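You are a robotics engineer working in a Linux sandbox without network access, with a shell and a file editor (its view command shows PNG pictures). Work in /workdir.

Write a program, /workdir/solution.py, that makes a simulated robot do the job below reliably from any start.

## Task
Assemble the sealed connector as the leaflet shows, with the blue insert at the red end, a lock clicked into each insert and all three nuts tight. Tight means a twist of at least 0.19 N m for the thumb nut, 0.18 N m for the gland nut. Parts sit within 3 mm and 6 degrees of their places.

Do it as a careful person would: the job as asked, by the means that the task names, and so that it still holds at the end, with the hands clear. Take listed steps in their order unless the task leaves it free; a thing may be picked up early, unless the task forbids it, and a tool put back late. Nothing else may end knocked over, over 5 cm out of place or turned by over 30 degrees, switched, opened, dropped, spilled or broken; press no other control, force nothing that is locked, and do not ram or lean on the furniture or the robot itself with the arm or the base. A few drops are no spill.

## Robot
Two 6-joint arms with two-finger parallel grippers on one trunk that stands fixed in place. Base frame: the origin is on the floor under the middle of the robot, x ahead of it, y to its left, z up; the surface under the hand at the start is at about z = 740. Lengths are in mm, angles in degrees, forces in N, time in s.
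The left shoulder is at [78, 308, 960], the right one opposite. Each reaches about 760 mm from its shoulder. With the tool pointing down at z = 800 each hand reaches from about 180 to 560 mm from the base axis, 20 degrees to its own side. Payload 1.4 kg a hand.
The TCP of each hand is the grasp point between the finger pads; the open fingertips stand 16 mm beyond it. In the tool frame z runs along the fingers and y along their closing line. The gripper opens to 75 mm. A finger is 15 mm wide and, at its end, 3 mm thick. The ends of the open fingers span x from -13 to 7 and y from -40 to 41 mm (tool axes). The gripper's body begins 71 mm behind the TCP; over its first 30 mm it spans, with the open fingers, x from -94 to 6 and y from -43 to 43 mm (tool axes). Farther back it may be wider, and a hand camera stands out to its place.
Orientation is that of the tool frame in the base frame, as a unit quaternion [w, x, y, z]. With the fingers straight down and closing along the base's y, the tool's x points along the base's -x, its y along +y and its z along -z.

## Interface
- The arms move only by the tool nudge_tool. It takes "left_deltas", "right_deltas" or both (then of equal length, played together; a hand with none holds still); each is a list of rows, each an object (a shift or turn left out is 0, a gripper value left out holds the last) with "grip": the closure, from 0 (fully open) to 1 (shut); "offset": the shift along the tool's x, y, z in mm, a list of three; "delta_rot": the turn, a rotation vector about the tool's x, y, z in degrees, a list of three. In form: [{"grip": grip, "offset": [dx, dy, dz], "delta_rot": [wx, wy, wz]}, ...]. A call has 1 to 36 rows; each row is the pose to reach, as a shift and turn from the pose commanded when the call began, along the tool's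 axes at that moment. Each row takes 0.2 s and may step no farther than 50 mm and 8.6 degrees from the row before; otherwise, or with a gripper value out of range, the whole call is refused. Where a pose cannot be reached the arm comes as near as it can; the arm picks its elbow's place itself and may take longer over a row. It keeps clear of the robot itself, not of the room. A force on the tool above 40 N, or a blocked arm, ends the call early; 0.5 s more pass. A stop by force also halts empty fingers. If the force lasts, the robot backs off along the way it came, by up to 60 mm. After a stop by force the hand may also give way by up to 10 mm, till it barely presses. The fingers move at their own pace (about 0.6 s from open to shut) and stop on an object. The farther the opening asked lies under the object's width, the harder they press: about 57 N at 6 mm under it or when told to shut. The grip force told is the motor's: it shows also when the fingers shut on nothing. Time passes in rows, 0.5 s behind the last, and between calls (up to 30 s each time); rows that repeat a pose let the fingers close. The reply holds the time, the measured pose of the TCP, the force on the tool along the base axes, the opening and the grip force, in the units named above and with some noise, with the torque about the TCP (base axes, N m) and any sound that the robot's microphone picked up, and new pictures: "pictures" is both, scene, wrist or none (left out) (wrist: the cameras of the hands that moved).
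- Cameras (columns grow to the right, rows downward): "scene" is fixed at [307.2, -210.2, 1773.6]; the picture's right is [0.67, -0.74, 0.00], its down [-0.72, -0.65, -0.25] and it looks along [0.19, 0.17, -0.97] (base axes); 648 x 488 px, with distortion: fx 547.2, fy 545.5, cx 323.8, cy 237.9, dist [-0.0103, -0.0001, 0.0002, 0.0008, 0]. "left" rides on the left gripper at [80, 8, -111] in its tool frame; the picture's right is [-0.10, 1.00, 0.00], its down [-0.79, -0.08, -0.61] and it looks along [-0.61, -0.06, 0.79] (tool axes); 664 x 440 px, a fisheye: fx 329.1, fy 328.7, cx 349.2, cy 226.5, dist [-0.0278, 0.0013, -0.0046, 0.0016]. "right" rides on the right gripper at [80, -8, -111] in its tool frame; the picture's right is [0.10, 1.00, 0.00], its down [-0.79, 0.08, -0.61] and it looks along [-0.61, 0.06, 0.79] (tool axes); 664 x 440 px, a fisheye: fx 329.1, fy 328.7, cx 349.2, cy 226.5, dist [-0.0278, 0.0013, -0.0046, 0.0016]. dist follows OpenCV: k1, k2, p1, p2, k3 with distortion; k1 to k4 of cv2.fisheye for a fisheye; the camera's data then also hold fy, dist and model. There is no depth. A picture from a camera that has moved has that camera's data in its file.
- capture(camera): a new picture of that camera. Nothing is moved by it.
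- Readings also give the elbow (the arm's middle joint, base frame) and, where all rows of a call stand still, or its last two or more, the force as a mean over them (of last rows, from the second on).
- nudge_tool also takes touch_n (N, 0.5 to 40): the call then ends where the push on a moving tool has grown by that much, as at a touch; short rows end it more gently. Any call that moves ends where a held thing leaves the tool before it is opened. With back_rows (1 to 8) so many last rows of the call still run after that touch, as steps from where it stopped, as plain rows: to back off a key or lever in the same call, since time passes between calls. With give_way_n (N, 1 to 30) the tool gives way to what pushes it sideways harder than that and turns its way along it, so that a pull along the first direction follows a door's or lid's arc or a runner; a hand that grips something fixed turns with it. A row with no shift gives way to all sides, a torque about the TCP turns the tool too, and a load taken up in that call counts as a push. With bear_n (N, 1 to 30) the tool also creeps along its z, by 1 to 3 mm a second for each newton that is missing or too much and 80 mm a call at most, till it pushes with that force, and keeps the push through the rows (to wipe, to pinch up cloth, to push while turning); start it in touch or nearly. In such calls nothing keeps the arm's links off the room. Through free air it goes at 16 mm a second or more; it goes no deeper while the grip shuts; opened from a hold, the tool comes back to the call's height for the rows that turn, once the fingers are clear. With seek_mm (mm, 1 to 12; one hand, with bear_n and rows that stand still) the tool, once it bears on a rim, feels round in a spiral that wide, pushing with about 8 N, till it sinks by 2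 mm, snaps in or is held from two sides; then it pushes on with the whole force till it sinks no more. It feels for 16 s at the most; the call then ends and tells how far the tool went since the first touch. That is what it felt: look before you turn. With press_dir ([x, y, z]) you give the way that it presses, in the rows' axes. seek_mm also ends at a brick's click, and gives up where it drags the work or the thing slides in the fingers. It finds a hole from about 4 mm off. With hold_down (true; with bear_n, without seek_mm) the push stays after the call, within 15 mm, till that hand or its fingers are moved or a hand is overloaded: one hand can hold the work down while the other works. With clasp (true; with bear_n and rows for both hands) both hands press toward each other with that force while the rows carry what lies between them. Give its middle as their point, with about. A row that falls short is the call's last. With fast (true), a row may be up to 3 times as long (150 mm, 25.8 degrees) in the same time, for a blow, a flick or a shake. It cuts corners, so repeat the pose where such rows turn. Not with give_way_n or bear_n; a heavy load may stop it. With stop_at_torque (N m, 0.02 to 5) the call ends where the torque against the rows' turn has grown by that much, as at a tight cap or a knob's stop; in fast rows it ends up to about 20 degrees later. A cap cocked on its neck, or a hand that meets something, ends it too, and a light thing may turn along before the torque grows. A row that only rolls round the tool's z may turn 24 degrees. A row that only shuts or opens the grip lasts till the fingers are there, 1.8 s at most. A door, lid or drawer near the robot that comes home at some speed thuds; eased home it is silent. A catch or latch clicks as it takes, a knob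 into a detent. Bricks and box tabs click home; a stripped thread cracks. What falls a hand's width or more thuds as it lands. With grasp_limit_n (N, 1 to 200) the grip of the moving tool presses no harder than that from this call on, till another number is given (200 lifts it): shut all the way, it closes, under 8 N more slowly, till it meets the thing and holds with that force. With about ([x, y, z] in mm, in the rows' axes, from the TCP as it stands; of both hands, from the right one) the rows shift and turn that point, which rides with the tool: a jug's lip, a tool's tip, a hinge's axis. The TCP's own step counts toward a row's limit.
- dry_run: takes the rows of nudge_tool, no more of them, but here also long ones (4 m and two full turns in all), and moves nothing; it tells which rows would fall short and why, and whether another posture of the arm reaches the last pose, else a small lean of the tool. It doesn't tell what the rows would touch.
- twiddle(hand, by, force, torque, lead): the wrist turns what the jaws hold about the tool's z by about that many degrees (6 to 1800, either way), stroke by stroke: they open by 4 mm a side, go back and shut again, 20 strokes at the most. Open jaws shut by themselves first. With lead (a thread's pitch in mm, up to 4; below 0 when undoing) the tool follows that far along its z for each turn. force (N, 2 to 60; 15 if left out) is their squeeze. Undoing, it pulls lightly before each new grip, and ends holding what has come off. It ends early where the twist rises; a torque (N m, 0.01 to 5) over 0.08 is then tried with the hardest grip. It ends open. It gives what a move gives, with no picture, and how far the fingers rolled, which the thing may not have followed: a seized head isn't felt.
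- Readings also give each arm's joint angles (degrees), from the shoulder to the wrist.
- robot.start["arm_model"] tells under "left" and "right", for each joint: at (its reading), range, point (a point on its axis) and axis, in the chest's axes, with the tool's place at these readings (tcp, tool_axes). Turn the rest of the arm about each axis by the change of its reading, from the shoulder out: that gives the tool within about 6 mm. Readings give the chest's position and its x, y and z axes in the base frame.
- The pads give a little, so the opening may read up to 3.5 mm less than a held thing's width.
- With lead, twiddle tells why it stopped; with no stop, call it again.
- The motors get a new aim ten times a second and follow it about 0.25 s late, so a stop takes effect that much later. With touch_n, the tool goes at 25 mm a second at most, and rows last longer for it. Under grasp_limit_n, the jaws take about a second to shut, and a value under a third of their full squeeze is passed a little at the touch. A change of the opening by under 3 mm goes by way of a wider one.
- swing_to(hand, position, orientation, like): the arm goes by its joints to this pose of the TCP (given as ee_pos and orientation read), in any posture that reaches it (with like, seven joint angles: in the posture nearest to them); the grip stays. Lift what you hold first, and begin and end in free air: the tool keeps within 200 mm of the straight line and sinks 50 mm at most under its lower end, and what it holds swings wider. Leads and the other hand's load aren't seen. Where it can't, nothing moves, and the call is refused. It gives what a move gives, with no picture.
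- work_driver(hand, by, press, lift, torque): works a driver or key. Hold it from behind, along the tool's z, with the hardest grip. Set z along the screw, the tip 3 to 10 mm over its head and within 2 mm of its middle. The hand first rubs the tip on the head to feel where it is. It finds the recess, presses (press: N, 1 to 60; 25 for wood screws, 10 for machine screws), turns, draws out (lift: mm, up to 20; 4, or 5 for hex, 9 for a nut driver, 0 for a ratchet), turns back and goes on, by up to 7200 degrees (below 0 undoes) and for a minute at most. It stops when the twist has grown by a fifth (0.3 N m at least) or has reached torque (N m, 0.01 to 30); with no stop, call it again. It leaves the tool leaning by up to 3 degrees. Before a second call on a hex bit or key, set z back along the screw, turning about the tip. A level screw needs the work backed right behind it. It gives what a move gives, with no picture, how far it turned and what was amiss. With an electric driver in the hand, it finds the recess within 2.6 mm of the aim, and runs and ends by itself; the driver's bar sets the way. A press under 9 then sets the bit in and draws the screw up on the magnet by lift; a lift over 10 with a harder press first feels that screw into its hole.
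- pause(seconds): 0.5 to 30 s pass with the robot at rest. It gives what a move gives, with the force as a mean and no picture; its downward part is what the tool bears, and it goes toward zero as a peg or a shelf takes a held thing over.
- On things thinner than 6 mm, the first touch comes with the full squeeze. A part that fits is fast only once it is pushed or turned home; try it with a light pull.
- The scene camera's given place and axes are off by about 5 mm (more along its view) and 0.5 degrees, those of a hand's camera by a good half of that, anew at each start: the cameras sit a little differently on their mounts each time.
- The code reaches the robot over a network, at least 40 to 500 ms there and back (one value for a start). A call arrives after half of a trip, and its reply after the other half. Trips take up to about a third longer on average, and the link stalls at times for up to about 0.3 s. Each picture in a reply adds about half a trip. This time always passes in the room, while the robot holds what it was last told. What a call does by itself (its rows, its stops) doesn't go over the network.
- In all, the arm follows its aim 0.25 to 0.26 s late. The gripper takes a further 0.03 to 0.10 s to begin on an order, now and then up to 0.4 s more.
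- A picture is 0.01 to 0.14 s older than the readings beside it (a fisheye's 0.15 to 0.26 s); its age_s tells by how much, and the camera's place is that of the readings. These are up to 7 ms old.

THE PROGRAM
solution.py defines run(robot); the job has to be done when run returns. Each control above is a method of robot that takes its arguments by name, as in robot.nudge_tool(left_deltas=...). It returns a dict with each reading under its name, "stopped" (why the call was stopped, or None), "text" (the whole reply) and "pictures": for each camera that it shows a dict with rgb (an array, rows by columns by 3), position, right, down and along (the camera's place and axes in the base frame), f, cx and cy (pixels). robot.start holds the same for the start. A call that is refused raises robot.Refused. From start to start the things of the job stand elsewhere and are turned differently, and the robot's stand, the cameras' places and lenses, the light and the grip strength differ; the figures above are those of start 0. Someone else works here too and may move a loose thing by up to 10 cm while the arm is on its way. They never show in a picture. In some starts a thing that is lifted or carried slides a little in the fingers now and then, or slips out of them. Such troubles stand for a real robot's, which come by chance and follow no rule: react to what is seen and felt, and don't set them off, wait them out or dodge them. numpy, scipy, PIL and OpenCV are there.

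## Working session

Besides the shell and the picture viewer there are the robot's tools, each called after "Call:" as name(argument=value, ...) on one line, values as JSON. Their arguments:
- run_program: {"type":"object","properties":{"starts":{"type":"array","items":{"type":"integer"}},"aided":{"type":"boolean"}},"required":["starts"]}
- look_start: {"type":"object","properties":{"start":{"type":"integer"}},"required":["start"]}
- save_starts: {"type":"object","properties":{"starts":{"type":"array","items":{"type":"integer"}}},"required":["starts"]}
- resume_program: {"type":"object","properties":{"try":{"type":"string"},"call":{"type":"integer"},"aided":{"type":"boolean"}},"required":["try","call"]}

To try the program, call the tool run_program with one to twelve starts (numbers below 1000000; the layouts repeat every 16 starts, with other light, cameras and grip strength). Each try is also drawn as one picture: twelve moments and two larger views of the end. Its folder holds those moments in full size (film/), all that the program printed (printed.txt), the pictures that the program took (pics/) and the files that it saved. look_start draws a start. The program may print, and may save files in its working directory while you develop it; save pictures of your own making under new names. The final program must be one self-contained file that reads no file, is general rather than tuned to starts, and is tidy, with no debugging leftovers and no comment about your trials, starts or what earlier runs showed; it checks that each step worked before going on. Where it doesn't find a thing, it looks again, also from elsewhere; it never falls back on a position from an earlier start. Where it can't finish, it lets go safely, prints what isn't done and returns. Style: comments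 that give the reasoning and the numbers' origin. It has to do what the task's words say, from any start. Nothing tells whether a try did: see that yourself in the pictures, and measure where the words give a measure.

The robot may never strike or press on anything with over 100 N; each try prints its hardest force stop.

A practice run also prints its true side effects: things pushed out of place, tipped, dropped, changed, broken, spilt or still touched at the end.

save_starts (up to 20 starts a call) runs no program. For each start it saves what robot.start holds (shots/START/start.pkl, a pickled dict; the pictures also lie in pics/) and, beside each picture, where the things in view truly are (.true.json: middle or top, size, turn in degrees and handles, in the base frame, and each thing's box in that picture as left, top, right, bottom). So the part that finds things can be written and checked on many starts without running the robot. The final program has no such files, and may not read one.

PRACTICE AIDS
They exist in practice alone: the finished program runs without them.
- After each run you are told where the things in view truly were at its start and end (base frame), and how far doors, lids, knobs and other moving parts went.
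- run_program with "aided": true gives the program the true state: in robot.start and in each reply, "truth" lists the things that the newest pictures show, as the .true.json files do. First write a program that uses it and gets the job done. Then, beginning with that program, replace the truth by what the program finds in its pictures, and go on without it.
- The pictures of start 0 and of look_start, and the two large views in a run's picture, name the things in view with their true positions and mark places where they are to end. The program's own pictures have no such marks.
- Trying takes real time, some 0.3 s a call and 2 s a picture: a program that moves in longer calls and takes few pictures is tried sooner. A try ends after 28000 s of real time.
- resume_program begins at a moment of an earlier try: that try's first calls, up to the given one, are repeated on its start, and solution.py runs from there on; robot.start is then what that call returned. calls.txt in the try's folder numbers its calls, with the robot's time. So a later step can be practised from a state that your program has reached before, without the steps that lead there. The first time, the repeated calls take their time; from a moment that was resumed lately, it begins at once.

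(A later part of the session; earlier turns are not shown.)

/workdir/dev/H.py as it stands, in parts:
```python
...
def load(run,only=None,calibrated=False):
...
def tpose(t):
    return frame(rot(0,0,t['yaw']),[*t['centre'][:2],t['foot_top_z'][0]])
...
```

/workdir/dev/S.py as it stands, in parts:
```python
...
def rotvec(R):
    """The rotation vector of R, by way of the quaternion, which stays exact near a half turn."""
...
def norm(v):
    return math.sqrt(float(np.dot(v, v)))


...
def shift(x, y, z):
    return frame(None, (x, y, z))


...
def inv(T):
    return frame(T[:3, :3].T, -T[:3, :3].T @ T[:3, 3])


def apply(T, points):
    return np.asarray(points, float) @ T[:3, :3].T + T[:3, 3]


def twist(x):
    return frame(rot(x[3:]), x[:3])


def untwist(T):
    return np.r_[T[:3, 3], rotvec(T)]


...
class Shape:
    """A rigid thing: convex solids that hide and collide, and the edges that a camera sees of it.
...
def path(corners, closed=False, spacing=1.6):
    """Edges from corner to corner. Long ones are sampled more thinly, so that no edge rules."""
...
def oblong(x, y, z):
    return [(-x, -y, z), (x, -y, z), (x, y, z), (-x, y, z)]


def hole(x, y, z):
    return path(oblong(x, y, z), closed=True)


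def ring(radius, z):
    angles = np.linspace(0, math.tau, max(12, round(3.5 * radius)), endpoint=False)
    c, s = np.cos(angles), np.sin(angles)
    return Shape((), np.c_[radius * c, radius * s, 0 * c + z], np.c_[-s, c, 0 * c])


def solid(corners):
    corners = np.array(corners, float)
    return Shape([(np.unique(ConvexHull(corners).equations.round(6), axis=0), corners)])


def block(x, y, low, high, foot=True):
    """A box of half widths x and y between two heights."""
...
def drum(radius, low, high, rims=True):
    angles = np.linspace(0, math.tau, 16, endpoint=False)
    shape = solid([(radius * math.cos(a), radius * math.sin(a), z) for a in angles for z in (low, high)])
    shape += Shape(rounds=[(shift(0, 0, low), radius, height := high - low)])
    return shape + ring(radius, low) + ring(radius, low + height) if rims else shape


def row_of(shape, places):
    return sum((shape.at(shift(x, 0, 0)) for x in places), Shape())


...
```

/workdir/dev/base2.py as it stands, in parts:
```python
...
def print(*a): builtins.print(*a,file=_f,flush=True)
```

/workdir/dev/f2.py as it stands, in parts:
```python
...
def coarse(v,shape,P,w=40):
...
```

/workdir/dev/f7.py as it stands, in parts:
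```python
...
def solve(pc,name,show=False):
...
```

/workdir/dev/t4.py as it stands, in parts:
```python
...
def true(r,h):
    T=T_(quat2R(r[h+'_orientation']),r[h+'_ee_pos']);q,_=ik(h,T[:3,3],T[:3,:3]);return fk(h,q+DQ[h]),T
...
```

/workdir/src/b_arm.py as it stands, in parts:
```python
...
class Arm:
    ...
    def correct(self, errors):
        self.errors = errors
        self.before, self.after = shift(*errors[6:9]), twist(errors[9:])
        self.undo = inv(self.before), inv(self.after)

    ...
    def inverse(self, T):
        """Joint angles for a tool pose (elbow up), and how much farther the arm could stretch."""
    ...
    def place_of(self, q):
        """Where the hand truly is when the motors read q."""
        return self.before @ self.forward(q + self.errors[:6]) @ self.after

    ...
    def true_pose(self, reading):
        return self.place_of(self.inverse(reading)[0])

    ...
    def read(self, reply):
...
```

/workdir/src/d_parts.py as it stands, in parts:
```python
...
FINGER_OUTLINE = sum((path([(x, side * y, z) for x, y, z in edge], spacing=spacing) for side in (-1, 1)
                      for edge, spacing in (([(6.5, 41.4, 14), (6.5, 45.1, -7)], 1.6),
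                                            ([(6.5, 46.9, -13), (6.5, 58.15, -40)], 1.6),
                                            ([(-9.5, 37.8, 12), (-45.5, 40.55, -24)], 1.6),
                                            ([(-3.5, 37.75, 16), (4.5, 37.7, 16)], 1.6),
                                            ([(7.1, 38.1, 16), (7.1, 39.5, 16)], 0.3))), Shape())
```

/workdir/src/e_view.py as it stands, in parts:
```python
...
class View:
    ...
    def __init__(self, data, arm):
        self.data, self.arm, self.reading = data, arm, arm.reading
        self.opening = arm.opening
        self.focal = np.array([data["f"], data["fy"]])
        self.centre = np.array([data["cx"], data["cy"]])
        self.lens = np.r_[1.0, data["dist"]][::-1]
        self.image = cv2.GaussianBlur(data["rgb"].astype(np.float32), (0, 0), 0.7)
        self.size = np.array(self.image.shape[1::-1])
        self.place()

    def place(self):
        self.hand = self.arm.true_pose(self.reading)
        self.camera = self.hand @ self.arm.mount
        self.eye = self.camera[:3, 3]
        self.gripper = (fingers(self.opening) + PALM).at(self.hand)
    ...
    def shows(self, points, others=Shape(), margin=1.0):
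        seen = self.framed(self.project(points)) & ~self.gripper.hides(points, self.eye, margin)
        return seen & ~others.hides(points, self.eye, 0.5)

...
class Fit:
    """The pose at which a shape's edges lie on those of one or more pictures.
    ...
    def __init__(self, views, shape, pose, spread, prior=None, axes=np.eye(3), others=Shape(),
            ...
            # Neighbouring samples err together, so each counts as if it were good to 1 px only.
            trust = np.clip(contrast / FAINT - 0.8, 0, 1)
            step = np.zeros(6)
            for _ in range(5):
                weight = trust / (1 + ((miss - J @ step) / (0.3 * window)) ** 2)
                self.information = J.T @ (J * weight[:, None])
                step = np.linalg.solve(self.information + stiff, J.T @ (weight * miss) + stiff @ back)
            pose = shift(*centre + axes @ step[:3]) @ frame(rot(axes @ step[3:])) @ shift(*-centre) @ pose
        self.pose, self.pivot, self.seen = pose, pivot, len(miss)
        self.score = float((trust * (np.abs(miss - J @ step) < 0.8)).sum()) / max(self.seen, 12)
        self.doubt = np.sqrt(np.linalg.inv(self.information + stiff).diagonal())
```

```bash
cd /workdir && cat dev/build.py dev/H.py dev/f2.py dev/parts0.py dev/g3.py dev/e5.py dev/view.py
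```

```text
import sys,glob,re
# build.py [final|dbg] [extra files...] : joins src/*.py into solution.py
mode=sys.argv[1]; extra=sys.argv[2:]
files=sorted(f for f in glob.glob('/workdir/src/*.py') if not f.endswith('z_dbg.py'))
txt=''.join(open(f).read() for f in files)
if mode=='final':
    txt=''.join(l for l in txt.splitlines(True) if not l.rstrip().endswith('# DBG'))
else:
    txt+='\n'+open('/workdir/src/z_dbg.py').read()
for f in extra: txt+='\n'+open(f).read()
open('/workdir/dev/S.py' if mode=='lib' else '/workdir/solution.py','w').write(txt)
import os,sys,pickle,glob,time,subprocess
os.environ['OFFLINE']='1'
subprocess.run([sys.executable,'/workdir/dev/build.py','lib'])
sys.path.insert(0,'/workdir/dev')
import S
from S import *
class Fake:
    def __init__(s,start): s.start=start; s.truth=start.get('truth')
def records(run):
    f=open(f'/workdir/runs/{run}/views.pkl','rb')
    while True:
        try: yield pickle.load(f)
        except EOFError: return
def load(run,only=None,calibrated=False):
    robot=Fake(pickle.load(open(f'/workdir/runs/{run}/start.pkl','rb')))
    arms={s:Arm(robot,s) for s in('left','right')}; views=[]
    for i,v in enumerate(records(run)):
        if only is not None and i not in only: views.append(None); continue
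        a=arms[v['side']]; a.reading=v['reading']; a.opening=v['opening']
        if calibrated: a.correct(v['errors']); a.mount=v['mount']
        d=dict(v['data']); d['rgb']=cv2.imdecode(d['rgb'],1)
        w=View(d,a); w.truth=v['truth']; w.call=v['call']; w.rec=v; views.append(w)
    return robot,arms,views
def tpose(t):
    return frame(rot(0,0,t['yaw']),[*t['centre'][:2],t['foot_top_z'][0]])
def overlay(view,items,scale=3,pad=25,box=None):
    """items: (shape,pose) ; crop round them"""
    U=[]
    for shape,pose in items:
        p,_=shape.edges(apply(inv(pose),view.eye)); U.append(view.project(apply(pose,p)))
    A=np.vstack(U) if U else None
    x0,y0,x1,y1=box or (*np.maximum(A.min(0)-pad,0).astype(int),*np.minimum(A.max(0)+pad,view.size).astype(int))
    im=view.data['rgb'][y0:y1,x0:x1,::-1]
    if im.size==0: return np.zeros((10,10,3),np.uint8)
    im=cv2.resize(im,None,fx=scale,fy=scale,interpolation=cv2.INTER_CUBIC)
    for k,uv in enumerate(U):
        for u in (uv-[x0,y0]+.5)*scale-.5: cv2.circle(im,tuple((u*16).astype(int)),12,[(0,255,0),(255,0,255),(255,255,0)][k%3],-1,cv2.LINE_AA,4)
    return im
def sheet(ims,out='/tmp/a.png',width=1900):
    rows=[[]]
    for i in ims:
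        i=i[:,:width]
        if sum(j.shape[1]+4 for j in rows[-1])+i.shape[1]>width: rows.append([])
        rows[-1].append(i)
    H=sum(max(j.shape[0] for j in r)+4 for r in rows if r); M=np.zeros((H,max(sum(j.shape[1]+4 for j in r) for r in rows),3),np.uint8); y=0
    for r in rows:
        if not r: continue
        x=0
        for j in r: M[y:y+j.shape[0],x:x+j.shape[1]]=j; x+=j.shape[1]+4
        y+=max(j.shape[0] for j in r)+4
    cv2.imwrite(out,M)
RUNS=[f'005_start{s}' for s in (0,1,2,3,4,5,6,9,12,13,14,15)]
def dims(make,g,obs,its=6,fixed=(),prior=1.0,verbose=True):
    """obs: list of dict(views,pose,spread,prior,margin); joint fit of shape numbers"""
    keys=[k for k in g if k not in fixed]
    for it in range(its):
        A=np.zeros((len(keys),)*2);b=np.zeros(len(keys)); sh=make(g); sc=[]
        alt=[make({**g,k:g[k]+.003}) for k in keys]
        for o in obs:
            f=Fit(o['views'],sh,o['pose'],o['spread'],prior=o['prior'],windows=(3,2,1.5) if it else (5,3.5,2.5,2),margin=o.get('margin',1.0)); o['pose']=P=f.pose; sc.append(f.score); o['score']=f.score
            if f.score<o.get('least',.4): continue
            Jp=[];Jg=[];M=[];W=[]; c=apply(P,f.pivot)
            for v in o['views']:
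                eye=apply(inv(P),v.eye); E=lambda s:Shape((),s.points,s.tangents,s.rounds).edges(eye)
                p,t=E(sh); vis=~sh.hides(p,eye); p=apply(P,p); vis&=v.shows(p) if o.get('margin',1) else True
                if not vis.any(): continue
                uv,n=v.normals(p,t@P[:3,:3].T); w=3 if it<its-2 else 2; m,con=v.find_edges(uv,n,w)
                sl=np.stack([((v.project(p+.05*a)-uv)*n).sum(1)/.05 for a in np.eye(3)],1)
                Jp.append(np.c_[sl,np.radians(np.cross(p-c,sl))])
                Jg.append(np.stack([((apply(P,q)-p)*sl).sum(1)/.003 if len(q:=E(s)[0])==len(p) else 0*m for s in alt],1))
                M.append(m);W.append(vis*np.clip(con/FAINT-.8,0,1)/(1+(m/(.3*w))**2))
            Jp,Jg,M,W=np.vstack(Jp),np.vstack(Jg),np.concatenate(M),np.concatenate(W)
            St=np.diag(1/np.array(o['spread'],float)**2); back=np.r_[apply(o['prior'],f.pivot)-c,rotvec(o['prior'][:3,:3]@P[:3,:3].T)]
            Hpp=Jp.T@(Jp*W[:,None])+St;Hpg=Jp.T@(Jg*W[:,None]);K=np.linalg.solve(Hpp,Hpg)
            A+=Jg.T@(Jg*W[:,None])-Hpg.T@K;b+=Jg.T@(W*M)-K.T@(Jp.T@(W*M)+St@back)
        x=np.linalg.solve(A+prior*np.eye(len(keys)),b)
        for k,d in zip(keys,x): g[k]+=float(d)
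        if verbose and it in(0,its-2,its-1): print({k:round(x,2) for k,x in g.items()},'score',np.round(np.percentile(sc,[10,50,90]),2))
    return g
from H import *
def find_mount(arm,views):
    for v in views: v.camera=arm.mount; v.eye=arm.mount[:3,3]
    sp=[4,4,4,.3,.3,.3]
    fits=[Fit(views[:2],FINGER_OUTLINE,shift(x,y,z),sp,prior=np.eye(4),windows=(9,6,4,2),margin=0) for x,z in((0,0),(5,-5),(-5,5),(4,4),(-4,-4)) for y in(0,)]
    f=Fit(views,FINGER_OUTLINE,max(fits,key=lambda f:f.score).pose,sp,prior=np.eye(4),windows=(3,2,1.5),margin=0)
    arm.mount=inv(f.pose)@arm.mount
    for v in views: v.place()
    return f
def shell(g):
    s=block(g['lx'],g['ly'],0,g['h0'],foot=False)+block(g['bx'],g['by'],g['h0'],g['h1'],foot=False)+block(g['cx'],g['cy'],g['h1'],g['h2'])
    s+=sum((path([(x*g['bx'],-g['by'],g['h0']),(x*g['bx'],g['by'],g['h0'])]) for x in(-1,1)),Shape())
    s+=row_of(hole(g['px'],g['py'],g['h2']),np.array([-1.5,-.5,.5,1.5])*g['pitch'])
    s+=row_of(drum(g['sr'],g['h1']+2,g['top'],rims=False)+ring(g['sr'],g['top']),[-g['sx'],g['sx']])
    return s
G=dict(lx=88,ly=28,h0=2,bx=76,by=27,h1=16,cx=49,cy=18.45,h2=26,px=9.68,py=15.18,pitch=24,sx=64,sr=2.85,top=80.5)
def coarse(v,shape,P,w=40):
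    gx=cv2.Sobel(v.image,cv2.CV_32F,1,0)/8;gy=cv2.Sobel(v.image,cv2.CV_32F,0,1)/8
    p,t=shape.edges(apply(inv(P),v.eye));p=apply(P,p);uv,n=v.normals(p[::2],t[::2]@P[:3,:3].T);H,W=gx.shape[:2]
    m=np.ones((H,W),np.float32)
    gx=np.pad(gx,((w,w),(w,w),(0,0)));gy=np.pad(gy,((w,w),(w,w),(0,0)));Sc=np.zeros((2*w+1,2*w+1),np.float32)
    for (u,q),nn in zip(np.round(uv).astype(int),n):
        if 0<=u<W and 0<=q<H:
            a=gx[q:q+2*w+1,u:u+2*w+1];b=gy[q:q+2*w+1,u:u+2*w+1]
            Sc+=np.minimum(np.linalg.norm(a*nn[0]+b*nn[1],axis=2),6)-np.minimum(np.linalg.norm(a*nn[1]-b*nn[0],axis=2),6)
    Sc=cv2.GaussianBlur(Sc,(0,0),1);out=[]
    for _ in range(4):
        j,i=np.unravel_index(Sc.argmax(),Sc.shape);Sc[max(j-6,0):j+7,max(i-6,0):i+7]=-1e9
        c=v.project(P[:3,3]);a=v.rays(c);b=v.rays(c+[i-w,j-w]);k=np.cross(a,b)
        out.append(shift(*v.eye)@frame(rot(np.degrees(k)))@shift(*-v.eye)@P)
    return out
def calibrate(arm,obs,P):
    """obs: (view, shell pose in camera, information, pivot)"""
    m0=arm.mount.copy()
    def res(x,raw=False):
        r=[]
        for v,M,I,piv in obs:
            Q=arm.forward(arm.inverse(v.reading)[0]+x[:6])@m0@turn(*x[6:9])@M
            d=np.r_[apply(P,piv)-apply(Q,piv),rotvec(P[:3,:3]@Q[:3,:3].T)]
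            r.append(d if raw else I@d)
        return np.array(r) if raw else np.r_[np.concatenate(r),x[:6]/2,x[6:]/.15]
    s=least_squares(res,np.zeros(9),loss='soft_l1',f_scale=2); arm.offsets=s.x[:6]; arm.mount=m0@turn(*s.x[6:9])
    return res(s.x,True)
if __name__=='__main__':
  out={};sh=shell(G);ims=[]
  for run in RUNS:
    robot,arms,views=load(run)
    for side,a in arms.items():
        V=[v for v in views if v.arm is a]; fm=find_mount(a,V); obs=[];sc=[]
        P=tpose([t for t in V[-1].truth if t['name']=='connector shell'][0]) if any(t['name']=='connector shell' for t in V[-1].truth) else None
        for v in V[2:]:
            f=max((Fit([v],sh,Q,[20,20,20,4,4,4],windows=(8,5,3.5,2.5,2,1.5)) for Q in coarse(v,sh,P)),key=lambda f:f.score); sc.append(round(f.score,2))
            if f.score>.55 and f.seen>150:
                C=np.linalg.inv(f.information+1e-4*np.eye(6))*2+np.diag(np.array([.6,.6,.6,.2,.2,.2])**2)
                obs.append((v,inv(v.camera)@f.pose,np.linalg.cholesky(np.linalg.inv(C)).T,f.pivot))
        r=calibrate(a,obs,P); print(run,side,round(fm.score,2),sc,a.offsets.round(1),r.std(0).round(1))
        out[run,side]=(a.offsets,a.mount)
  pickle.dump(out,open('/workdir/dev/cal.pkl','wb'))
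from f2 import *
def insert(g): return block(g['x'],g['y'],g['c'],g['h'])+hole(g['sx'],g['sy'],g['h'])
GI=dict(x=9.5,y=15,h=36,c=0.5,sx=3,sy=10)
def lock(g): return block(g['x'],g['y'],g['k'],g['h'])+block(g['bx'],g['by'],g['c'],g['k']+.5)
GL=dict(x=4,y=12,k=11,h=20,bx=2.5,by=10,c=0.3)
def gasket(g):
    s=sum((solid(oblong(a,b,0)+oblong(a,b,g['h'])).at(shift(x,y,0)) for x,y,a,b in [(k*(g['x']+g['wx'])/2,0,(g['x']-g['wx'])/2,g['y']) for k in(-1,1)]+[(0,k*(g['y']+g['wy'])/2,g['x'],(g['y']-g['wy'])/2) for k in(-1,1)]),Shape())
    for z in(0,g['h']): s+=hole(g['x'],g['y'],z)+hole(g['wx'],g['wy'],z)
    return s+row_of(hole(g['r'],g['r'],g['h']),(-g['s'],g['s']))
GG=dict(x=75,y=26,h=5,wx=49.5,wy=19,r=4,s=64)
def hood(g): return block(g['x'],g['y'],0,g['h'])+row_of(hole(g['r'],g['r'],g['h']),(-g['s'],g['s']))+drum(g['n'],g['h'],g['top'])+ring(g['b'],g['top'])
GH=dict(x=75,y=26,h=45,r=4,s=64,n=10,top=57,b=6.5)
def thumb(g): return drum(g['r'],0,g['h'])+ring(g['b'],g['h'])
GT=dict(r=13,h=14,b=3)
def gland(g): return drum(g['r'],0,g['h'])+ring(g['b'],g['top'])
GN=dict(r=17,h=18,b=6.5,top=18.5)
KIND={'connector shell':(shell,G),'insert lock':(lock,GL),'gasket':(gasket,GG),'connector hood':(hood,GH),'thumb nut':(thumb,GT),'gland nut':(gland,GN)}
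for c in('blue','white','green','yellow'): KIND[c+' contact insert']=(insert,GI)
R6=[f'006_start{s}' for s in(2,13,9,4)]
from g2 import *
O3=[o for o in pickle.load(open('/tmp/obs.pkl','rb')) if o['seen']>450 and o['run'][:3]=='003']
for o in O3:
    C=np.linalg.inv(o['info']+1e-4*np.eye(6))*2+np.diag(np.array([.4,.4,.4,.15,.15,.15])**2);o['L']=np.linalg.cholesky(np.linalg.inv(C)).T
O+=O3
groups=sorted(set((o['run'],o['side']) for o in O))
Q0=np.array([30,45,70,55,90,0.])
def about(T,c): return shift(*c)@T@shift(*-np.array(c))
def J1(a,q): return frame(rot(0,0,a.sign*q[0]),a.base)
def lin(a,q,b):
    T=a.forward(q);D=a.forward(q+1e-3*b);return frame(rot(rotvec(D[:3,:3]@T[:3,:3].T)*1e3)@T[:3,:3],T[:3,3]+(D[:3,3]-T[:3,3])*1e3)
models={
 'offsets':(lambda a,q,x:a.forward(q+x),[8]*6),
 'linear':(lambda a,q,x:lin(a,q,x),[8]*6),
 'base':(lambda a,q,x:about(twist(x),(450,0,830))@a.forward(q),[20]*3+[5]*3),
 'post1':(lambda a,q,x:J1(a,q)@about(twist(x),(450,0,-130))@inv(J1(a,q))@a.forward(q),[20]*3+[5]*3),
 'off+bshift':(lambda a,q,x:shift(*x[6:])@a.forward(q+x[:6]),[8]*6+[40]*3),
 'lin+bshift':(lambda a,q,x:shift(*x[6:])@lin(a,q,x[:6]),[8]*6+[40]*3),
 'off+tshift':(lambda a,q,x:a.forward(q+x[:6])@shift(*x[6:]),[8]*6+[40]*3),
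 'gains':(lambda a,q,x:a.forward(q+x[:6]+x[6:]*(q-Q0)/30),[8]*6+[3]*6),
 'off+base':(lambda a,q,x:about(twist(x[6:]),(450,0,830))@a.forward(q+x[:6]),[8]*6+[30]*3+[5]*3),
 'off+post1':(lambda a,q,x:J1(a,q)@about(twist(x[6:]),(450,0,-130))@inv(J1(a,q))@a.forward(q+x[:6]),[8]*6+[30]*3+[5]*3),
}
def fit(name,g):
    f,p=models[name];p=np.r_[p,[.7]*3,[.2]*3];a=arms[g[1]];obs=[o for o in O if (o['run'],o['side'])==g]
    def res(x,raw=False):
        r=[]
        for o in obs:
            Q=f(a,o['q'],x[:-6])@twist(x[-6:])@o['mount']@o['M'];P=o['P'];piv=o['piv']
            d=np.r_[apply(P,piv)-apply(Q,piv),rotvec(P[:3,:3]@Q[:3,:3].T)];r.append(d if raw else o['L']@d)
        return np.array(r) if raw else np.r_[np.concatenate(r),x/p]
    s=least_squares(res,np.zeros(len(p)),loss='soft_l1',f_scale=2);return s.x,res(s.x,True),s.cost/len(obs)
if __name__=='__main__':
  for name in sys.argv[1:] or models:
    F=[fit(name,g) for g in groups];R=np.vstack([f[1] for f in F])
    print(name,np.sqrt((R**2).mean(0)).round(2),np.round([f[2] for f in F],1))
    if sys.argv[1:]:
        for g,f in zip(groups,F): print('  ',g[0],g[1][0],len(f[1]),f[0].round(1))
def run(robot):
    robot=Spy(robot)
    arms={s:Arm(robot,s) for s in('left','right')}
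    def travel(a,T,**k):
        a.aim=a.reading
        up=lambda P:raised(P,max(0,880-P[2,3]))
        A,B=up(a.pose),up(T)
        while a.slack(A)<2: A=shift(*(a.base-A[:3,3])*[.02,.02,0])@A
        while a.slack(B)<2: B=shift(*(a.base-B[:3,3])*[.02,.02,0])@B
        a.follow(a.arc(a.pose,A)+a.arc(A,B)+a.arc(B,T),**k)
    park=lambda a:frame(downward(0),(270,-a.sign*430,985))
    for a in arms.values(): a.follow(a.arc(a.pose,park(a)))
    things={}
    for t in robot.truth: things[t['name'],tuple(t['centre'])]=t
    things=[t for t in things.values() if t['name'] not in('peg tub','clothes peg','gasket rest','lock rack')]
    shell=np.array([t for t in things if t['name']=='connector shell'][0]['centre'])
    rng=np.random.default_rng(1)
    hand=np.vstack([(fingers(75)+PALM).corners,[(92,0,-100),(92,0,-122)]])
    for a in arms.values():
        n=0
        for rep in range(2):
          for t in sorted(things,key=lambda t:t['centre'][1]*(1-2*rep)):
            c=np.array(t['centre']); az=math.degrees(math.atan2(*(c-a.base)[1::-1]))
            if c[1]*a.sign>130 or n>=20: continue
            for k in range(300):
                R=rot(0,0,az)@rot(rng.uniform(-10,10),-rng.uniform(-15,25+k/10),0)@downward(rng.uniform(-100,100))
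                T=frame(R,c-R@(np.array([-.45,0,.89])*rng.uniform(175,215+k/4))-R@[80,0,-111])
                P=apply(T,hand)
                if a.slack(T)>6 and P[:,2].min()>800 and (P[np.hypot(*(P-shell)[:,:2].T)<140,2]>845).all() and (P[:,0]<640+(P[:,2]-800)*.3).all() and T[0,3]>200:
                    travel(a,T,look=True); a.picture(); n+=1; break
        travel(a,frame(downward(0),(330,-a.sign*200,960))); travel(a,park(a))
import sys,cv2,numpy as np
# usage: view.py out scale cols file[:x0,y0,x1,y1][@r] ...
out,scale,cols=sys.argv[1],float(sys.argv[2]),int(sys.argv[3])
ims=[]
for a in sys.argv[4:]:
    rot=a.endswith('@r'); a=a[:-2] if rot else a
    f,_,c=a.partition(':'); im=cv2.imread(f)
    if c:
        x0,y0,x1,y1=map(int,c.split(',')); im=im[y0:y1,x0:x1]
    if rot: im=im[::-1,::-1]
    ims.append(cv2.resize(im,None,fx=scale,fy=scale,interpolation=cv2.INTER_CUBIC))
h=max(i.shape[0] for i in ims); w=max(i.shape[1] for i in ims)
rows=(len(ims)+cols-1)//cols
M=np.zeros((h*rows,w*cols,3),np.uint8)
for k,i in enumerate(ims): M[k//cols*h:k//cols*h+i.shape[0],k%cols*w:k%cols*w+i.shape[1]]=i
cv2.imwrite(out,M)
```

View /workdir/start0/pics/000_scene.png

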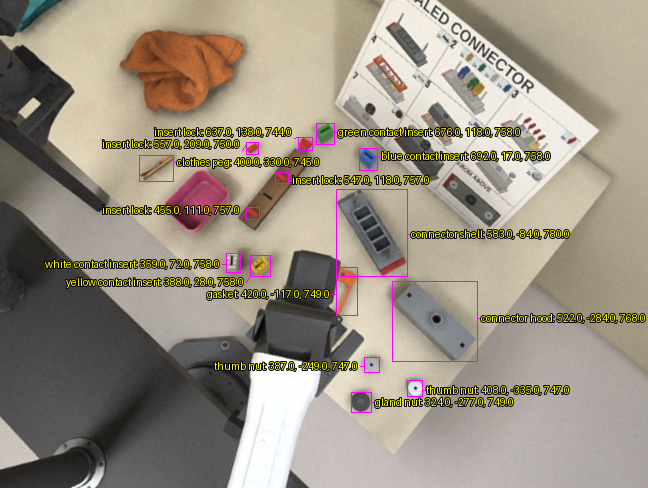

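```bash
cd /workdir && ls runs; cat /tmp/ls.py; python3 - <<'E'
import json,glob
print(open(glob.glob('shots/0/pics/*scene*.true.json')[0]).read()[:1500] if glob.glob('shots/0/pics/*scene*.true.json') else glob.glob('shots/0/**',recursive=True))
E
```

```text
002_start0
003_start10
003_start11
003_start7
003_start8
004_start10
005_start0
005_start1
005_start12
005_start13
005_start14
005_start15
005_start2
005_start3
005_start4
005_start5
005_start6
005_start9
006_start13
006_start2
006_start4
006_start9
import json,pickle
for s in range(16):
    T={}
    for c in ['scene','left','right']:
        for t in json.load(open(f'shots/{s}/pics/000_{c}.true.json'))['things']:
            T[(t['name'],tuple(t['centre']))]=t
    st=pickle.load(open(f'shots/{s}/start.pkl','rb'))
    print('==',s,'L',st['left_ee_pos'],'R',st['right_ee_pos'],'chest',st['chest position'],'cam',st['pictures']['scene']['position'],st['pictures']['scene']['f'], 'wf',st['pictures']['right']['f'])
    print('   '+'; '.join(f"{k[0].replace(' contact insert','').replace('connector ','').replace('insert ','')} {[int(x) for x in k[1]]} y{int(t['yaw'])}"+(f" t{t['tilt']}" if t['tilt'] else '') for k,t in sorted(T.items())))
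{"time_s": 0.0, "things": [{"name": "connector shell", "centre": [583.0, -84.0, 780.0], "size": [176.0, 56.0, 81.0], "yaw": 71.0, "tilt": 0, "foot_top_z": [740.0, 821.0], "box": [336, 189, 407, 276]}, {"name": "blue contact insert", "centre": [692.0, 17.0, 758.0], "size": [19.0, 30.0, 36.0], "yaw": 180.0, "tilt": 0, "foot_top_z": [740.0, 776.0], "box": [359, 148, 377, 170]}, {"name": "white contact insert", "centre": [359.0, 72.0, 758.0], "size": [19.0, 30.0, 36.0], "yaw": -51.0, "tilt": 0, "foot_top_z": [740.0, 776.0], "box": [226, 253, 240, 272]}, {"name": "green contact insert", "centre": [676.0, 118.0, 758.0], "size": [19.0, 30.0, 36.0], "yaw": 74.0, "tilt": 0, "foot_top_z": [740.0, 776.0], "box": [316, 123, 334, 144]}, {"name": "yellow contact insert", "centre": [388.0, 28.0, 758.0], "size": [19.0, 30.0, 36.0], "yaw": -97.0, "tilt": 0, "foot_top_z": [740.0, 776.0], "box": [250, 255, 270, 276]}, {"name": "gasket", "centre": [420.0, -117.0, 749.0], "size": [150.0, 52.0, 5.0], "yaw": 16.0, "tilt": 6, "foot_top_z": [740.0, 759.0], "box": [336, 267, 357, 315]}, {"name": "connector hood", "centre": [522.0, -284.0, 768.0], "size": [150.0, 52.0, 57.0], "yaw": 87.0, "tilt": 0, "foot_top_z": [740.0, 797.0], "box": [392, 281, 477, 361]}, {"name": "insert lock", "centre": [455.0, 111.0, 757.0], "size": [8.0, 24.0, 20.0], "yaw": 5.0, "tilt": 0, "foot_top_z": [747.0, 767.0], "box": [246, 207, 259, 219]}, {"name": "insert lock", "centre": [557.0, 209.0, 750.0], "size": [8.0, 24.0, 20.0
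```

```bash
cd /workdir && cat > dev/lay.py <<'E'
import json,pickle
def layout(s):
    T={}
    for c in ['scene','left','right']:
        for t in json.load(open(f'/workdir/shots/{s}/pics/000_{c}.true.json'))['things']:
            T[(t['name'],tuple(t['centre']))]=t
    return [t for k,t in sorted(T.items())]
if __name__=='__main__':
  for s in range(16):
    print(s,' '.join(f"{t['name'].replace(' contact insert','').replace('connector ','').replace('insert ','').replace('gasket rest','rest').replace('lock rack','rack').replace(' nut','').replace('peg tub','tub').replace('clothes ','')}({t['centre'][0]:.0f},{t['centre'][1]:.0f},{t['yaw']:.0f}"+(f",t{t['tilt']}" if t['tilt'] else '')+(f",z{t['foot_top_z'][0]-740:.0f}" if t['foot_top_z'][0]>740.5 else '')+')' for t in layout(s)))
E
python3 dev/lay.py
```

```text
0 blue(692,17,180) peg(400,330,-10) hood(522,-284,87) shell(583,-84,71) gasket(420,-117,16,t6) rest(393,-100,-102) gland(324,-277,158) green(676,118,74) lock(455,111,5,z7) lock(547,118,5,z7) lock(557,209,-104) lock(637,138,-176,t90) thumb(387,-249,130) thumb(408,-335,-165) white(359,72,-51) yellow(388,28,-97)
1 blue(592,123,-113) hood(518,-129,88) shell(527,37,-164) gasket(333,88,22,t6) rest(353,35,-90) gland(315,-122,-80) green(520,168,81) lock(352,216,29) lock(422,168,99) lock(465,319,168) lock(634,268,60) tub(350,355,-90) thumb(393,-93,-33) thumb(455,-57,-134) white(309,193,179) yellow(374,173,-79)
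2 blue(501,39,-90) hood(542,-286,168) shell(533,-62,0) gasket(366,-119,102,z12) rest(353,-115,-90) gland(323,-269,28) green(550,41,-20) lock(352,58,-90) lock(391,107,0,z7) lock(483,107,0,z7) lock(605,76,-177) tub(350,205,-90) thumb(292,-343,-35) thumb(293,-170,-168) white(326,2,19) yellow(447,49,9)
3 blue(610,99,-80) hood(544,-193,178) shell(537,-47,-149) gasket(488,79,-180) gland(365,-230,-76) green(616,164,37) lock(273,222,34) lock(453,273,89) lock(472,314,22) lock(607,209,-62) rack(460,207,-90) tub(350,305,-90) thumb(342,-148,135) thumb(409,-77,179) white(287,96,84) yellow(489,138,-110)
4 blue(535,55,161) peg(350,430,-10) hood(575,-236,-8) shell(512,-73,60) gasket(369,-118,-91,t13) rest(353,-15,-90) gland(290,-127,-17) green(603,206,96) lock(325,255,95,t90) lock(523,243,-17,t90) lock(531,287,-156) lock(598,155,93) thumb(373,-130,152) thumb(385,-205,180) white(495,148,-9) yellow(502,102,99)
5 blue(582,51,-28) peg(350,480,-10) hood(568,-149,7) shell(529,-42,11) gasket(345,35,-91,z12) rest(345,35,-91) gland(277,-16,-42) green(600,114,163) lock(505,187,-170) lock(505,274,-6,z7) lock(509,120,95) lock(551,269,-6,z7) thumb(336,-206,66) thumb(418,-133,96) white(379,157,-172) yellow(451,165,-3)
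6 blue(509,53,32) peg(350,380,-10) hood(564,-204,19) shell(554,-58,-148) gasket(331,-131,16,t9) rest(351,-74,-92) gland(321,-244,-82) green(570,70,-101) lock(296,76,22) lock(453,239,173) lock(480,106,43) lock(483,157,0,z7) thumb(400,-229,-118) thumb(426,-56,-86) white(353,47,5) yellow(414,86,-62)
7 blue(559,34,-78) peg(350,430,-10) hood(553,-192,-168) shell(480,-15,-90) gasket(294,-8,107,t5) rest(353,-15,-90) gland(291,-241,149) green(554,172,38) lock(290,124,140) lock(440,128,110) lock(440,222,3,z7) lock(630,175,-122) thumb(305,-144,-140) thumb(381,-155,-85) white(531,121,69) yellow(368,108,-13)
8 blue(496,111,-90) peg(350,480,-10) hood(526,-120,28) shell(545,-7,1) gasket(284,66,91) rest(353,35,-90) gland(384,-148,-97) green(513,152,-122) lock(373,144,93) lock(402,201,-144) lock(515,203,-24) lock(626,246,-169) thumb(413,-94,-116) thumb(414,-4,-55) white(411,98,-149) yellow(505,61,-19)
9 blue(451,75,13) hood(551,-193,-16) shell(555,-44,0) gasket(283,-63,-82) rest(353,-15,-90) gland(367,-240,-97) green(635,60,163) lock(386,209,-3,z7) lock(505,305,159) lock(572,29,-152) lock(585,101,-147) rack(455,206,-93) thumb(298,-178,44) thumb(394,-174,86) white(515,105,-18) yellow(448,18,-118)
10 blue(469,110,169) peg(300,430,-10) hood(486,-215,-7) shell(462,-68,-96) gasket(268,161,86) gland(240,-71,-141) green(589,-4,45) lock(335,93,-99) lock(400,79,123) lock(496,159,75) lock(547,110,177) tub(300,305,-90) thumb(310,-144,-113) thumb(368,-188,45) white(238,33,165) yellow(358,-2,-154)
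11 blue(432,88,2) hood(488,-253,1) shell(479,-82,-106) gasket(353,-121,-69,t12) rest(341,-99,-104) gland(283,-261,147) green(524,49,40) lock(300,105,-35) lock(361,54,97) lock(460,231,152) lock(526,96,-60) rack(410,157,-90) thumb(234,-125,169) thumb(244,-202,10) white(239,23,-139) yellow(310,47,172)
12 blue(605,62,-96) hood(566,-239,9) shell(577,-58,-60) gasket(391,-108,54,t15) rest(353,-65,-90) gland(277,-187,-135) green(473,7,18) lock(356,97,-131) lock(515,215,-156) lock(573,208,24) lock(631,105,12) tub(350,255,-90) thumb(325,-287,-123) thumb(443,-278,77) white(377,44,-128) yellow(506,79,-131)
13 blue(614,89,22) hood(615,-122,84) shell(489,25,-93) gasket(339,18,49,t12) rest(353,35,-90) gland(333,-131,166) green(560,31,40) lock(307,217,-123) lock(325,258,-155) lock(383,199,-4) lock(486,313,73) rack(460,257,-90) thumb(410,-75,-124) thumb(454,-178,65) white(325,163,128) yellow(433,205,-82)
14 blue(603,121,9) hood(538,-131,163) shell(533,-23,173) gasket(329,-6,103,t15) rest(355,-70,-92) gland(331,-184,-27) green(535,58,169) lock(371,163,1,z7) lock(417,164,1,z7) lock(556,132,-75) lock(596,56,-5) tub(350,255,-90) thumb(301,-117,171) thumb(471,-249,-36) white(383,111,117) yellow(430,68,-86)
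15 blue(466,78,-111) hood(634,-29,62) shell(487,-56,72) gasket(326,46,16,t6) rest(353,-15,-90) gland(295,-156,27) green(587,90,-19) lock(289,158,-4) lock(367,208,-31) lock(512,195,-2,z7) lock(520,344,134) tub(350,305,-90) thumb(358,-212,176) thumb(373,-121,12) white(342,158,-47) yellow(463,138,40)
```

```bash
cd /workdir && python3 - <<'E'
import re
p='src/e_view.py'; t=open(p).read()
t=t.replace('''        self.size = np.array(self.image.shape[1::-1])
        self.place()

    def place(self):
        self.hand = self.arm.true_pose(self.reading)
''','''        self.size = np.array(self.image.shape[1::-1])
        self.play = np.zeros(6)   # what the arm's error model leaves unexplained in this one view
        self.place()

    def place(self):
        self.hand = self.arm.true_pose(self.reading) @ twist(self.play)
''')
t=t.replace('''        self.pose, self.pivot, self.seen = pose, pivot, len(miss)
''','''        self.pose, self.pivot, self.seen = pose, pivot, len(miss)
        self.pull = J.T @ (weight * (miss - J @ step))
''')
open(p,'w').write(t)
E
cat >> src/d_parts.py <<'E'


class Kind:
    """A kind of part. Its frame has the origin in the middle of its underside and z up.

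    holds: (yaw of the closing line from the y axis, width, place of the pads);
    floor: how low the fingers may reach on it, so that they clear what it is fitted to;
    turns: the turns about z that leave it the same.
    """

    def __init__(self, name, shape, holds, floor, turns=(0, 180)):
        self.name, self.shape, self.holds, self.floor, self.turns = name, shape, holds, floor, turns
        self.size = np.ptp(shape.corners, axis=0)


# The parts' measures come from fitting these shapes to close pictures of them.
POCKETS = (-36.0, -12.0, 12.0, 36.0)   # along the shell's x, from the red end
STUDS = (-64.0, 64.0)
DECK, COLLAR, STUD_TOP = 16.0, 26.0, 80.5   # heights on the shell
ROUND = range(0, 360, 15)

SHELL = Kind("shell",
             block(88, 28, 0, 2, foot=False) + block(76, 27, 2, DECK, foot=False)
             + row_of(path([(0, -27, 2), (0, 27, 2)]), (-76, 76))
             + block(49, 18.45, DECK, COLLAR) + row_of(hole(9.68, 15.18, COLLAR), POCKETS)
             + row_of(drum(2.85, DECK + 2, STUD_TOP, rims=False) + ring(2.85, STUD_TOP), STUDS),
             [(0, 54, (x, 0, 10)) for x in (0, -20, 20)], 3.5, turns=(0,))
INSERTS = [Kind(colour + " insert", block(9.42, 14.89, 2.3, 36.1) + hole(2.7, 10, 36.1)
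                + solid(oblong(7.5, 13, 0) + oblong(9.3, 14.8, 2.3)),
                [(0, 30, (0, 0, 30))], 25) for colour in ("blue", "white", "green", "yellow")]
LOCK = Kind("lock", block(3.77, 11.76, 10.5, 20) + block(2.42, 10, 2, 11)
            + solid(oblong(1, 8.5, 0) + oblong(2.3, 9.9, 2)),
            [(0, 24, (0, 0, 16)), (90, 8, (0, 0, 16))], 11.5)
GASKET = Kind("gasket",
              row_of(solid(oblong(12.55, 25.95, 0) + oblong(12.55, 25.95, 4.55)), (-62.35, 62.35))
              + sum((solid(oblong(74.9, 3.32, 0) + oblong(74.9, 3.32, 4.55)).at(shift(0, y, 0))
                     for y in (-22.63, 22.63)), Shape())
              + sum((hole(74.9, 25.95, z) + hole(49.8, 19.3, z) for z in (0, 4.55)), Shape())
              + row_of(hole(3.7, 3.7, 4.55), STUDS),
              [(0, 52, (x, 0, 0)) for x in (0, -20, 20)], 0.7)
HOOD = Kind("hood", block(74.8, 25.85, 0, 45.3) + row_of(hole(3.5, 3.5, 45.3), STUDS)
            + drum(11, 45.3, 56.5) + ring(7.4, 56.5), [(0, 52, (0, 0, 30))], 15)
THUMB_NUT = Kind("thumb nut", drum(12.95, 0, 13.9) + ring(2.95, 13.9),
                 [(yaw, 26, (0, 0, 7)) for yaw in ROUND[:12]], 2.5, turns=ROUND)
GLAND_NUT = Kind("gland nut", drum(17, 0, 12.3) + drum(15.45, 12.3, 17.8) + ring(5.65, 17.8),
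                 [(yaw, 34, (0, 0, 7)) for yaw in ROUND[:12]], 2.5, turns=ROUND)
E
cat > src/f_calib.py <<'E'


# ---------------------------------------------------------------- calibration
# How large each of an arm's errors tends to be: the wrist joints carry the task's "2 to 6 degrees".
ERROR_SPREAD = np.array([0.7, 0.8, 0.8, 3.5, 1.5, 2.5] + [12.0] * 3 + [1.5] * 3 + [0.2] * 3)
PLAY_SPREAD = np.array([0.7] * 3 + [0.15] * 3)
FLAT = np.array([300, 300, 0.2, 0.1, 0.1, 90])   # a thing on the table can only slide and turn
LOOSE = np.array([300, 300, 300, 90, 90, 90])


def find_mount(arm, views):
    """The camera sits up to 7 mm off its given place; the outline of the open fingers shows where."""
    for view in views:
        view.camera, view.eye = arm.mount, arm.mount[:3, 3]
    spread, home = [4, 4, 4, 0.3, 0.3, 0.3], np.eye(4)
    trials = [Fit(views[:2], FINGER_OUTLINE, shift(x, 0, z), spread, home, windows=(9, 6, 4, 2), margin=0)
              for x, z in ((0, 0), (5, -5), (-5, 5), (4, 4), (-4, -4))]
    best = max(trials, key=lambda fit: fit.score).pose
    fit = Fit(views, FINGER_OUTLINE, best, spread, home, windows=(3, 2, 1.5), margin=0)
    arm.mount = inv(fit.pose) @ arm.mount
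    for view in views:
        view.place()
    return fit.score


class Spot:
    """A place where a thing stands or once stood. Seen from several postures, it calibrates the arms."""

    def __init__(self, pose, spread):
        self.pose, self.first, self.spread = pose, pose, spread


class Sighting:
    """What one picture says about a spot, in the camera's frame so that it outlasts a calibration."""

    def __init__(self, view, spot, fit):
        axes = np.kron(np.eye(2), view.camera[:3, :3])
        self.view, self.spot, self.pivot = view, spot, fit.pivot
        self.pose = inv(view.camera) @ fit.pose
        self.information, self.pull = axes.T @ fit.information @ axes, axes.T @ fit.pull

    def miss(self):
        pose = inv(self.view.camera) @ self.spot.pose
        return np.r_[apply(pose, self.pivot) - apply(self.pose, self.pivot),
                     rotvec(pose[:3, :3] @ self.pose[:3, :3].T)]


def leverage(view):
    """How the hand shifts (at the base's origin) and turns with each error of the arm and the play."""
    arm, errors, columns = view.arm, view.arm.errors, []
    q = arm.inverse(view.reading)[0]
    for change in np.eye(21) * 1e-3:
        arm.correct(errors + change[:15])
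        columns.append(untwist(arm.place_of(q) @ twist(view.play + change[15:]) @ inv(view.hand)) * 1e3)
    arm.correct(errors)
    return np.array(columns).T


def calibrate(arms, sightings, rounds=5):
    """Bundle adjustment of the arms' errors, each view's play and the spots' poses."""
    views = list(dict.fromkeys(s.view for s in sightings))
    pivots = {s.spot: s.pivot for s in sightings}
    unknown = {**dict.fromkeys(arms, ERROR_SPREAD), **dict.fromkeys(views, PLAY_SPREAD),
               **{spot: spot.spread for spot in pivots}}
    ends = np.cumsum([len(spread) for spread in unknown.values()])
    index = {key: np.arange(end - len(unknown[key]), end) for key, end in zip(unknown, ends)}
    stiff = 1 / np.concatenate(list(unknown.values())) ** 2
    for count in range(rounds):
        drift = [np.r_[apply(spot.pose, pivot) - apply(spot.first, pivot),
                       rotvec(spot.pose[:3, :3] @ spot.first[:3, :3].T)] for spot, pivot in pivots.items()]
        H = np.diag(stiff)
        b = -stiff * np.concatenate([arm.errors for arm in arms] + [view.play for view in views] + drift)
        levers = {view: leverage(view) for view in views}
        for s in sightings:
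            lever, miss = levers[s.view], s.miss()
            swing = np.radians(np.cross(lever[3:].T, apply(s.spot.pose, s.pivot))).T
            J = np.kron(np.eye(2), s.view.camera[:3, :3].T) @ np.c_[-np.r_[lever[:3] + swing, lever[3:]], np.eye(6)]
            # A false sighting loses its say; one that misses by 1 px all over counts half.
            weight = 0.5 / (1 + (count > 0) * (miss @ s.information @ miss) / 60)
            at = np.r_[index[s.view.arm], index[s.view], index[s.spot]]
            H[np.ix_(at, at)] += weight * J.T @ s.information @ J
            b[at] += weight * J.T @ (s.pull - s.information @ miss)
        step = np.linalg.solve(H, b)
        for arm in arms:
            arm.correct(arm.errors + step[index[arm]])
        for view in views:
            view.play = view.play + step[index[view]]
            view.place()
        for spot, pivot in pivots.items():
            centre = apply(spot.pose, pivot)
            spot.pose = shift(*centre) @ twist(step[index[spot]]) @ shift(*-centre) @ spot.pose
E
cat > dev/k1.py <<'E'
from H import *
from f2 import coarse
NAMES={'connector shell':SHELL,'insert lock':LOCK,'gasket':GASKET,'connector hood':HOOD,'thumb nut':THUMB_NUT,'gland nut':GLAND_NUT}
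NAMES.update({k.name.replace(' ',' contact '):k for k in INSERTS})
def things(views):
    T={}
    for v in views:
        for t in v.truth:
            if t['name'] in NAMES: T[t['name'],tuple(np.round(np.array(t['centre'])/3))]=t
    return list(T.values())
def cal(run,full=True):
    robot,arms,views=load(run); A=list(arms.values())
    for a in A: find_mount(a,[v for v in views if v.arm is a])
    TT=things(views); P=tpose([t for t in TT if t['name']=='connector shell'][0]); spot=Spot(P,np.array([1,1,.2,.1,.1,.2])); SS=[]
    for v in views:
        if not v.shows(P[None,:3,3])[0]: continue
        f=max((Fit([v],SHELL.shape,Q,[20,20,20,4,4,4],windows=(8,5,3.5,2.5,2,1.5)) for Q in coarse(v,SHELL.shape,P)),key=lambda f:f.score)
        if f.score>.55 and f.seen>150: SS.append(Sighting(v,spot,f))
    t0=time.time(); calibrate(A,SS)
    for v in views: v.place()
    if full:
        for t in TT:
            k=NAMES[t['name']]
            if k is SHELL or t['tilt']: continue
            P=tpose(t)
            if not any(u['name']==t['name'] and norm(np.subtract(u['centre'],t['centre']))<3 for u in views[-1].truth+views[-2].truth+views[6].truth): continue
            sp=Spot(P,FLAT if P[2,3]<741 else LOOSE)
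            for v in views:
                if not any(u['name']==t['name'] and norm(np.subtract(u['centre'],t['centre']))<3 for u in v.truth): continue
                f=Fit([v],k.shape,P,[4,4,4,1,1,2],windows=(6,4,2.5,2,1.5))
                if f.score>.6 and f.seen>40: SS.append(Sighting(v,sp,f))
        t0=time.time(); calibrate(A,SS)
    return arms,views,SS,time.time()-t0
if __name__=='__main__':
  for s in(2,13,9,4):
   for full in(0,1):
    arms,views,SS,dt=cal(f'005_start{s}',full)
    _,arms6,V=load(f'006_start{s}')
    for k in arms: arms6[k].correct(arms[k].errors); arms6[k].mount=arms[k].mount
    R=[];R2=[]
    for v in V:
        v.place()
        for t in v.truth:
            if t['name'] in NAMES and not t['tilt']:
                k=NAMES[t['name']];P=tpose(t)
                if norm(P[:3,3]-v.eye)>260 or not v.shows(P[None,:3,3])[0]: continue
                f=Fit([v],k.shape,P,[5,5,5,1.5,1.5,2],windows=(10,7,4,2.5,2,1.5))
                if f.score>.65 and f.seen>60:
                    R.append(apply(f.pose,f.pivot)-apply(P,f.pivot))
                    if k in(SHELL,HOOD): R2.append(rotvec(f.pose@inv(P)))
    R=np.array(R);print(s,full,len(SS),round(dt,2),len(R),np.sqrt((R**2).mean(0)).round(1),np.percentile(np.abs(R),95,axis=0).round(1),np.sqrt((np.array(R2)**2).mean(0)).round(2),arms['left'].errors.round(1)[:9])
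E
cd dev && python3 k1.py
```

```text
2 0 11 0.14 113 [2.3 2.4 1.7] [4.1 4.1 3.4] [0.53 0.59 0.21] [-0.5  2.4 -3.8  7.3 -0.2 -2.6 12.3 -0.4 -1.2]
2 1 114 0.24 115 [2.1 2.2 1.9] [4.3 3.9 3.3] [0.48 0.62 0.23] [ -0.3   1.2  -3.6   7.8  -0.6  -2.2  14.7   2.5 -10.9]
13 0 11 0.14 51 [3.  2.1 2.5] [4.7 4.3 4.2] [0.19 0.22 0.31] [-0.7  0.  -0.1  0.9 -0.7 -0.4 -0.1 -1.8 -3.7]
13 1 109 0.21 51 [2.6 1.8 2.6] [4.5 3.6 4.2] [0.15 0.31 0.29] [-0.9 -0.1 -0.6  1.5 -0.5 -0.7 -0.8 -4.2 -7.5]
9 0 10 0.13 61 [2.7 1.8 2.1] [4.6 3.4 3.8] [0.17 0.3  0.2 ] [-1.1  0.4 -0.   4.3  0.3 -2.8  9.5 -8.4 -3. ]
9 1 107 0.23 65 [1.8 1.9 2.4] [3.2 3.4 4.3] [0.15 0.17 0.29] [-0.4  0.5 -0.8  4.9  0.3 -2.1 12.5 -3.  -7.6]
4 0 12 0.16 52 [1.9 1.5 2.5] [3.  2.3 4.2] [0.41 0.41 0.43] [-0.1  1.3 -0.1 -0.8 -0.2 -1.8 -2.4  0.3  5.6]
4 1 85 0.21 49 [2.1 1.5 2.5] [3.6 2.6 4. ] [0.18 0.24 0.39] [-0.1  1.2 -0.4 -0.5  0.1 -1.9 -3.7 -0.6  3.8]
```

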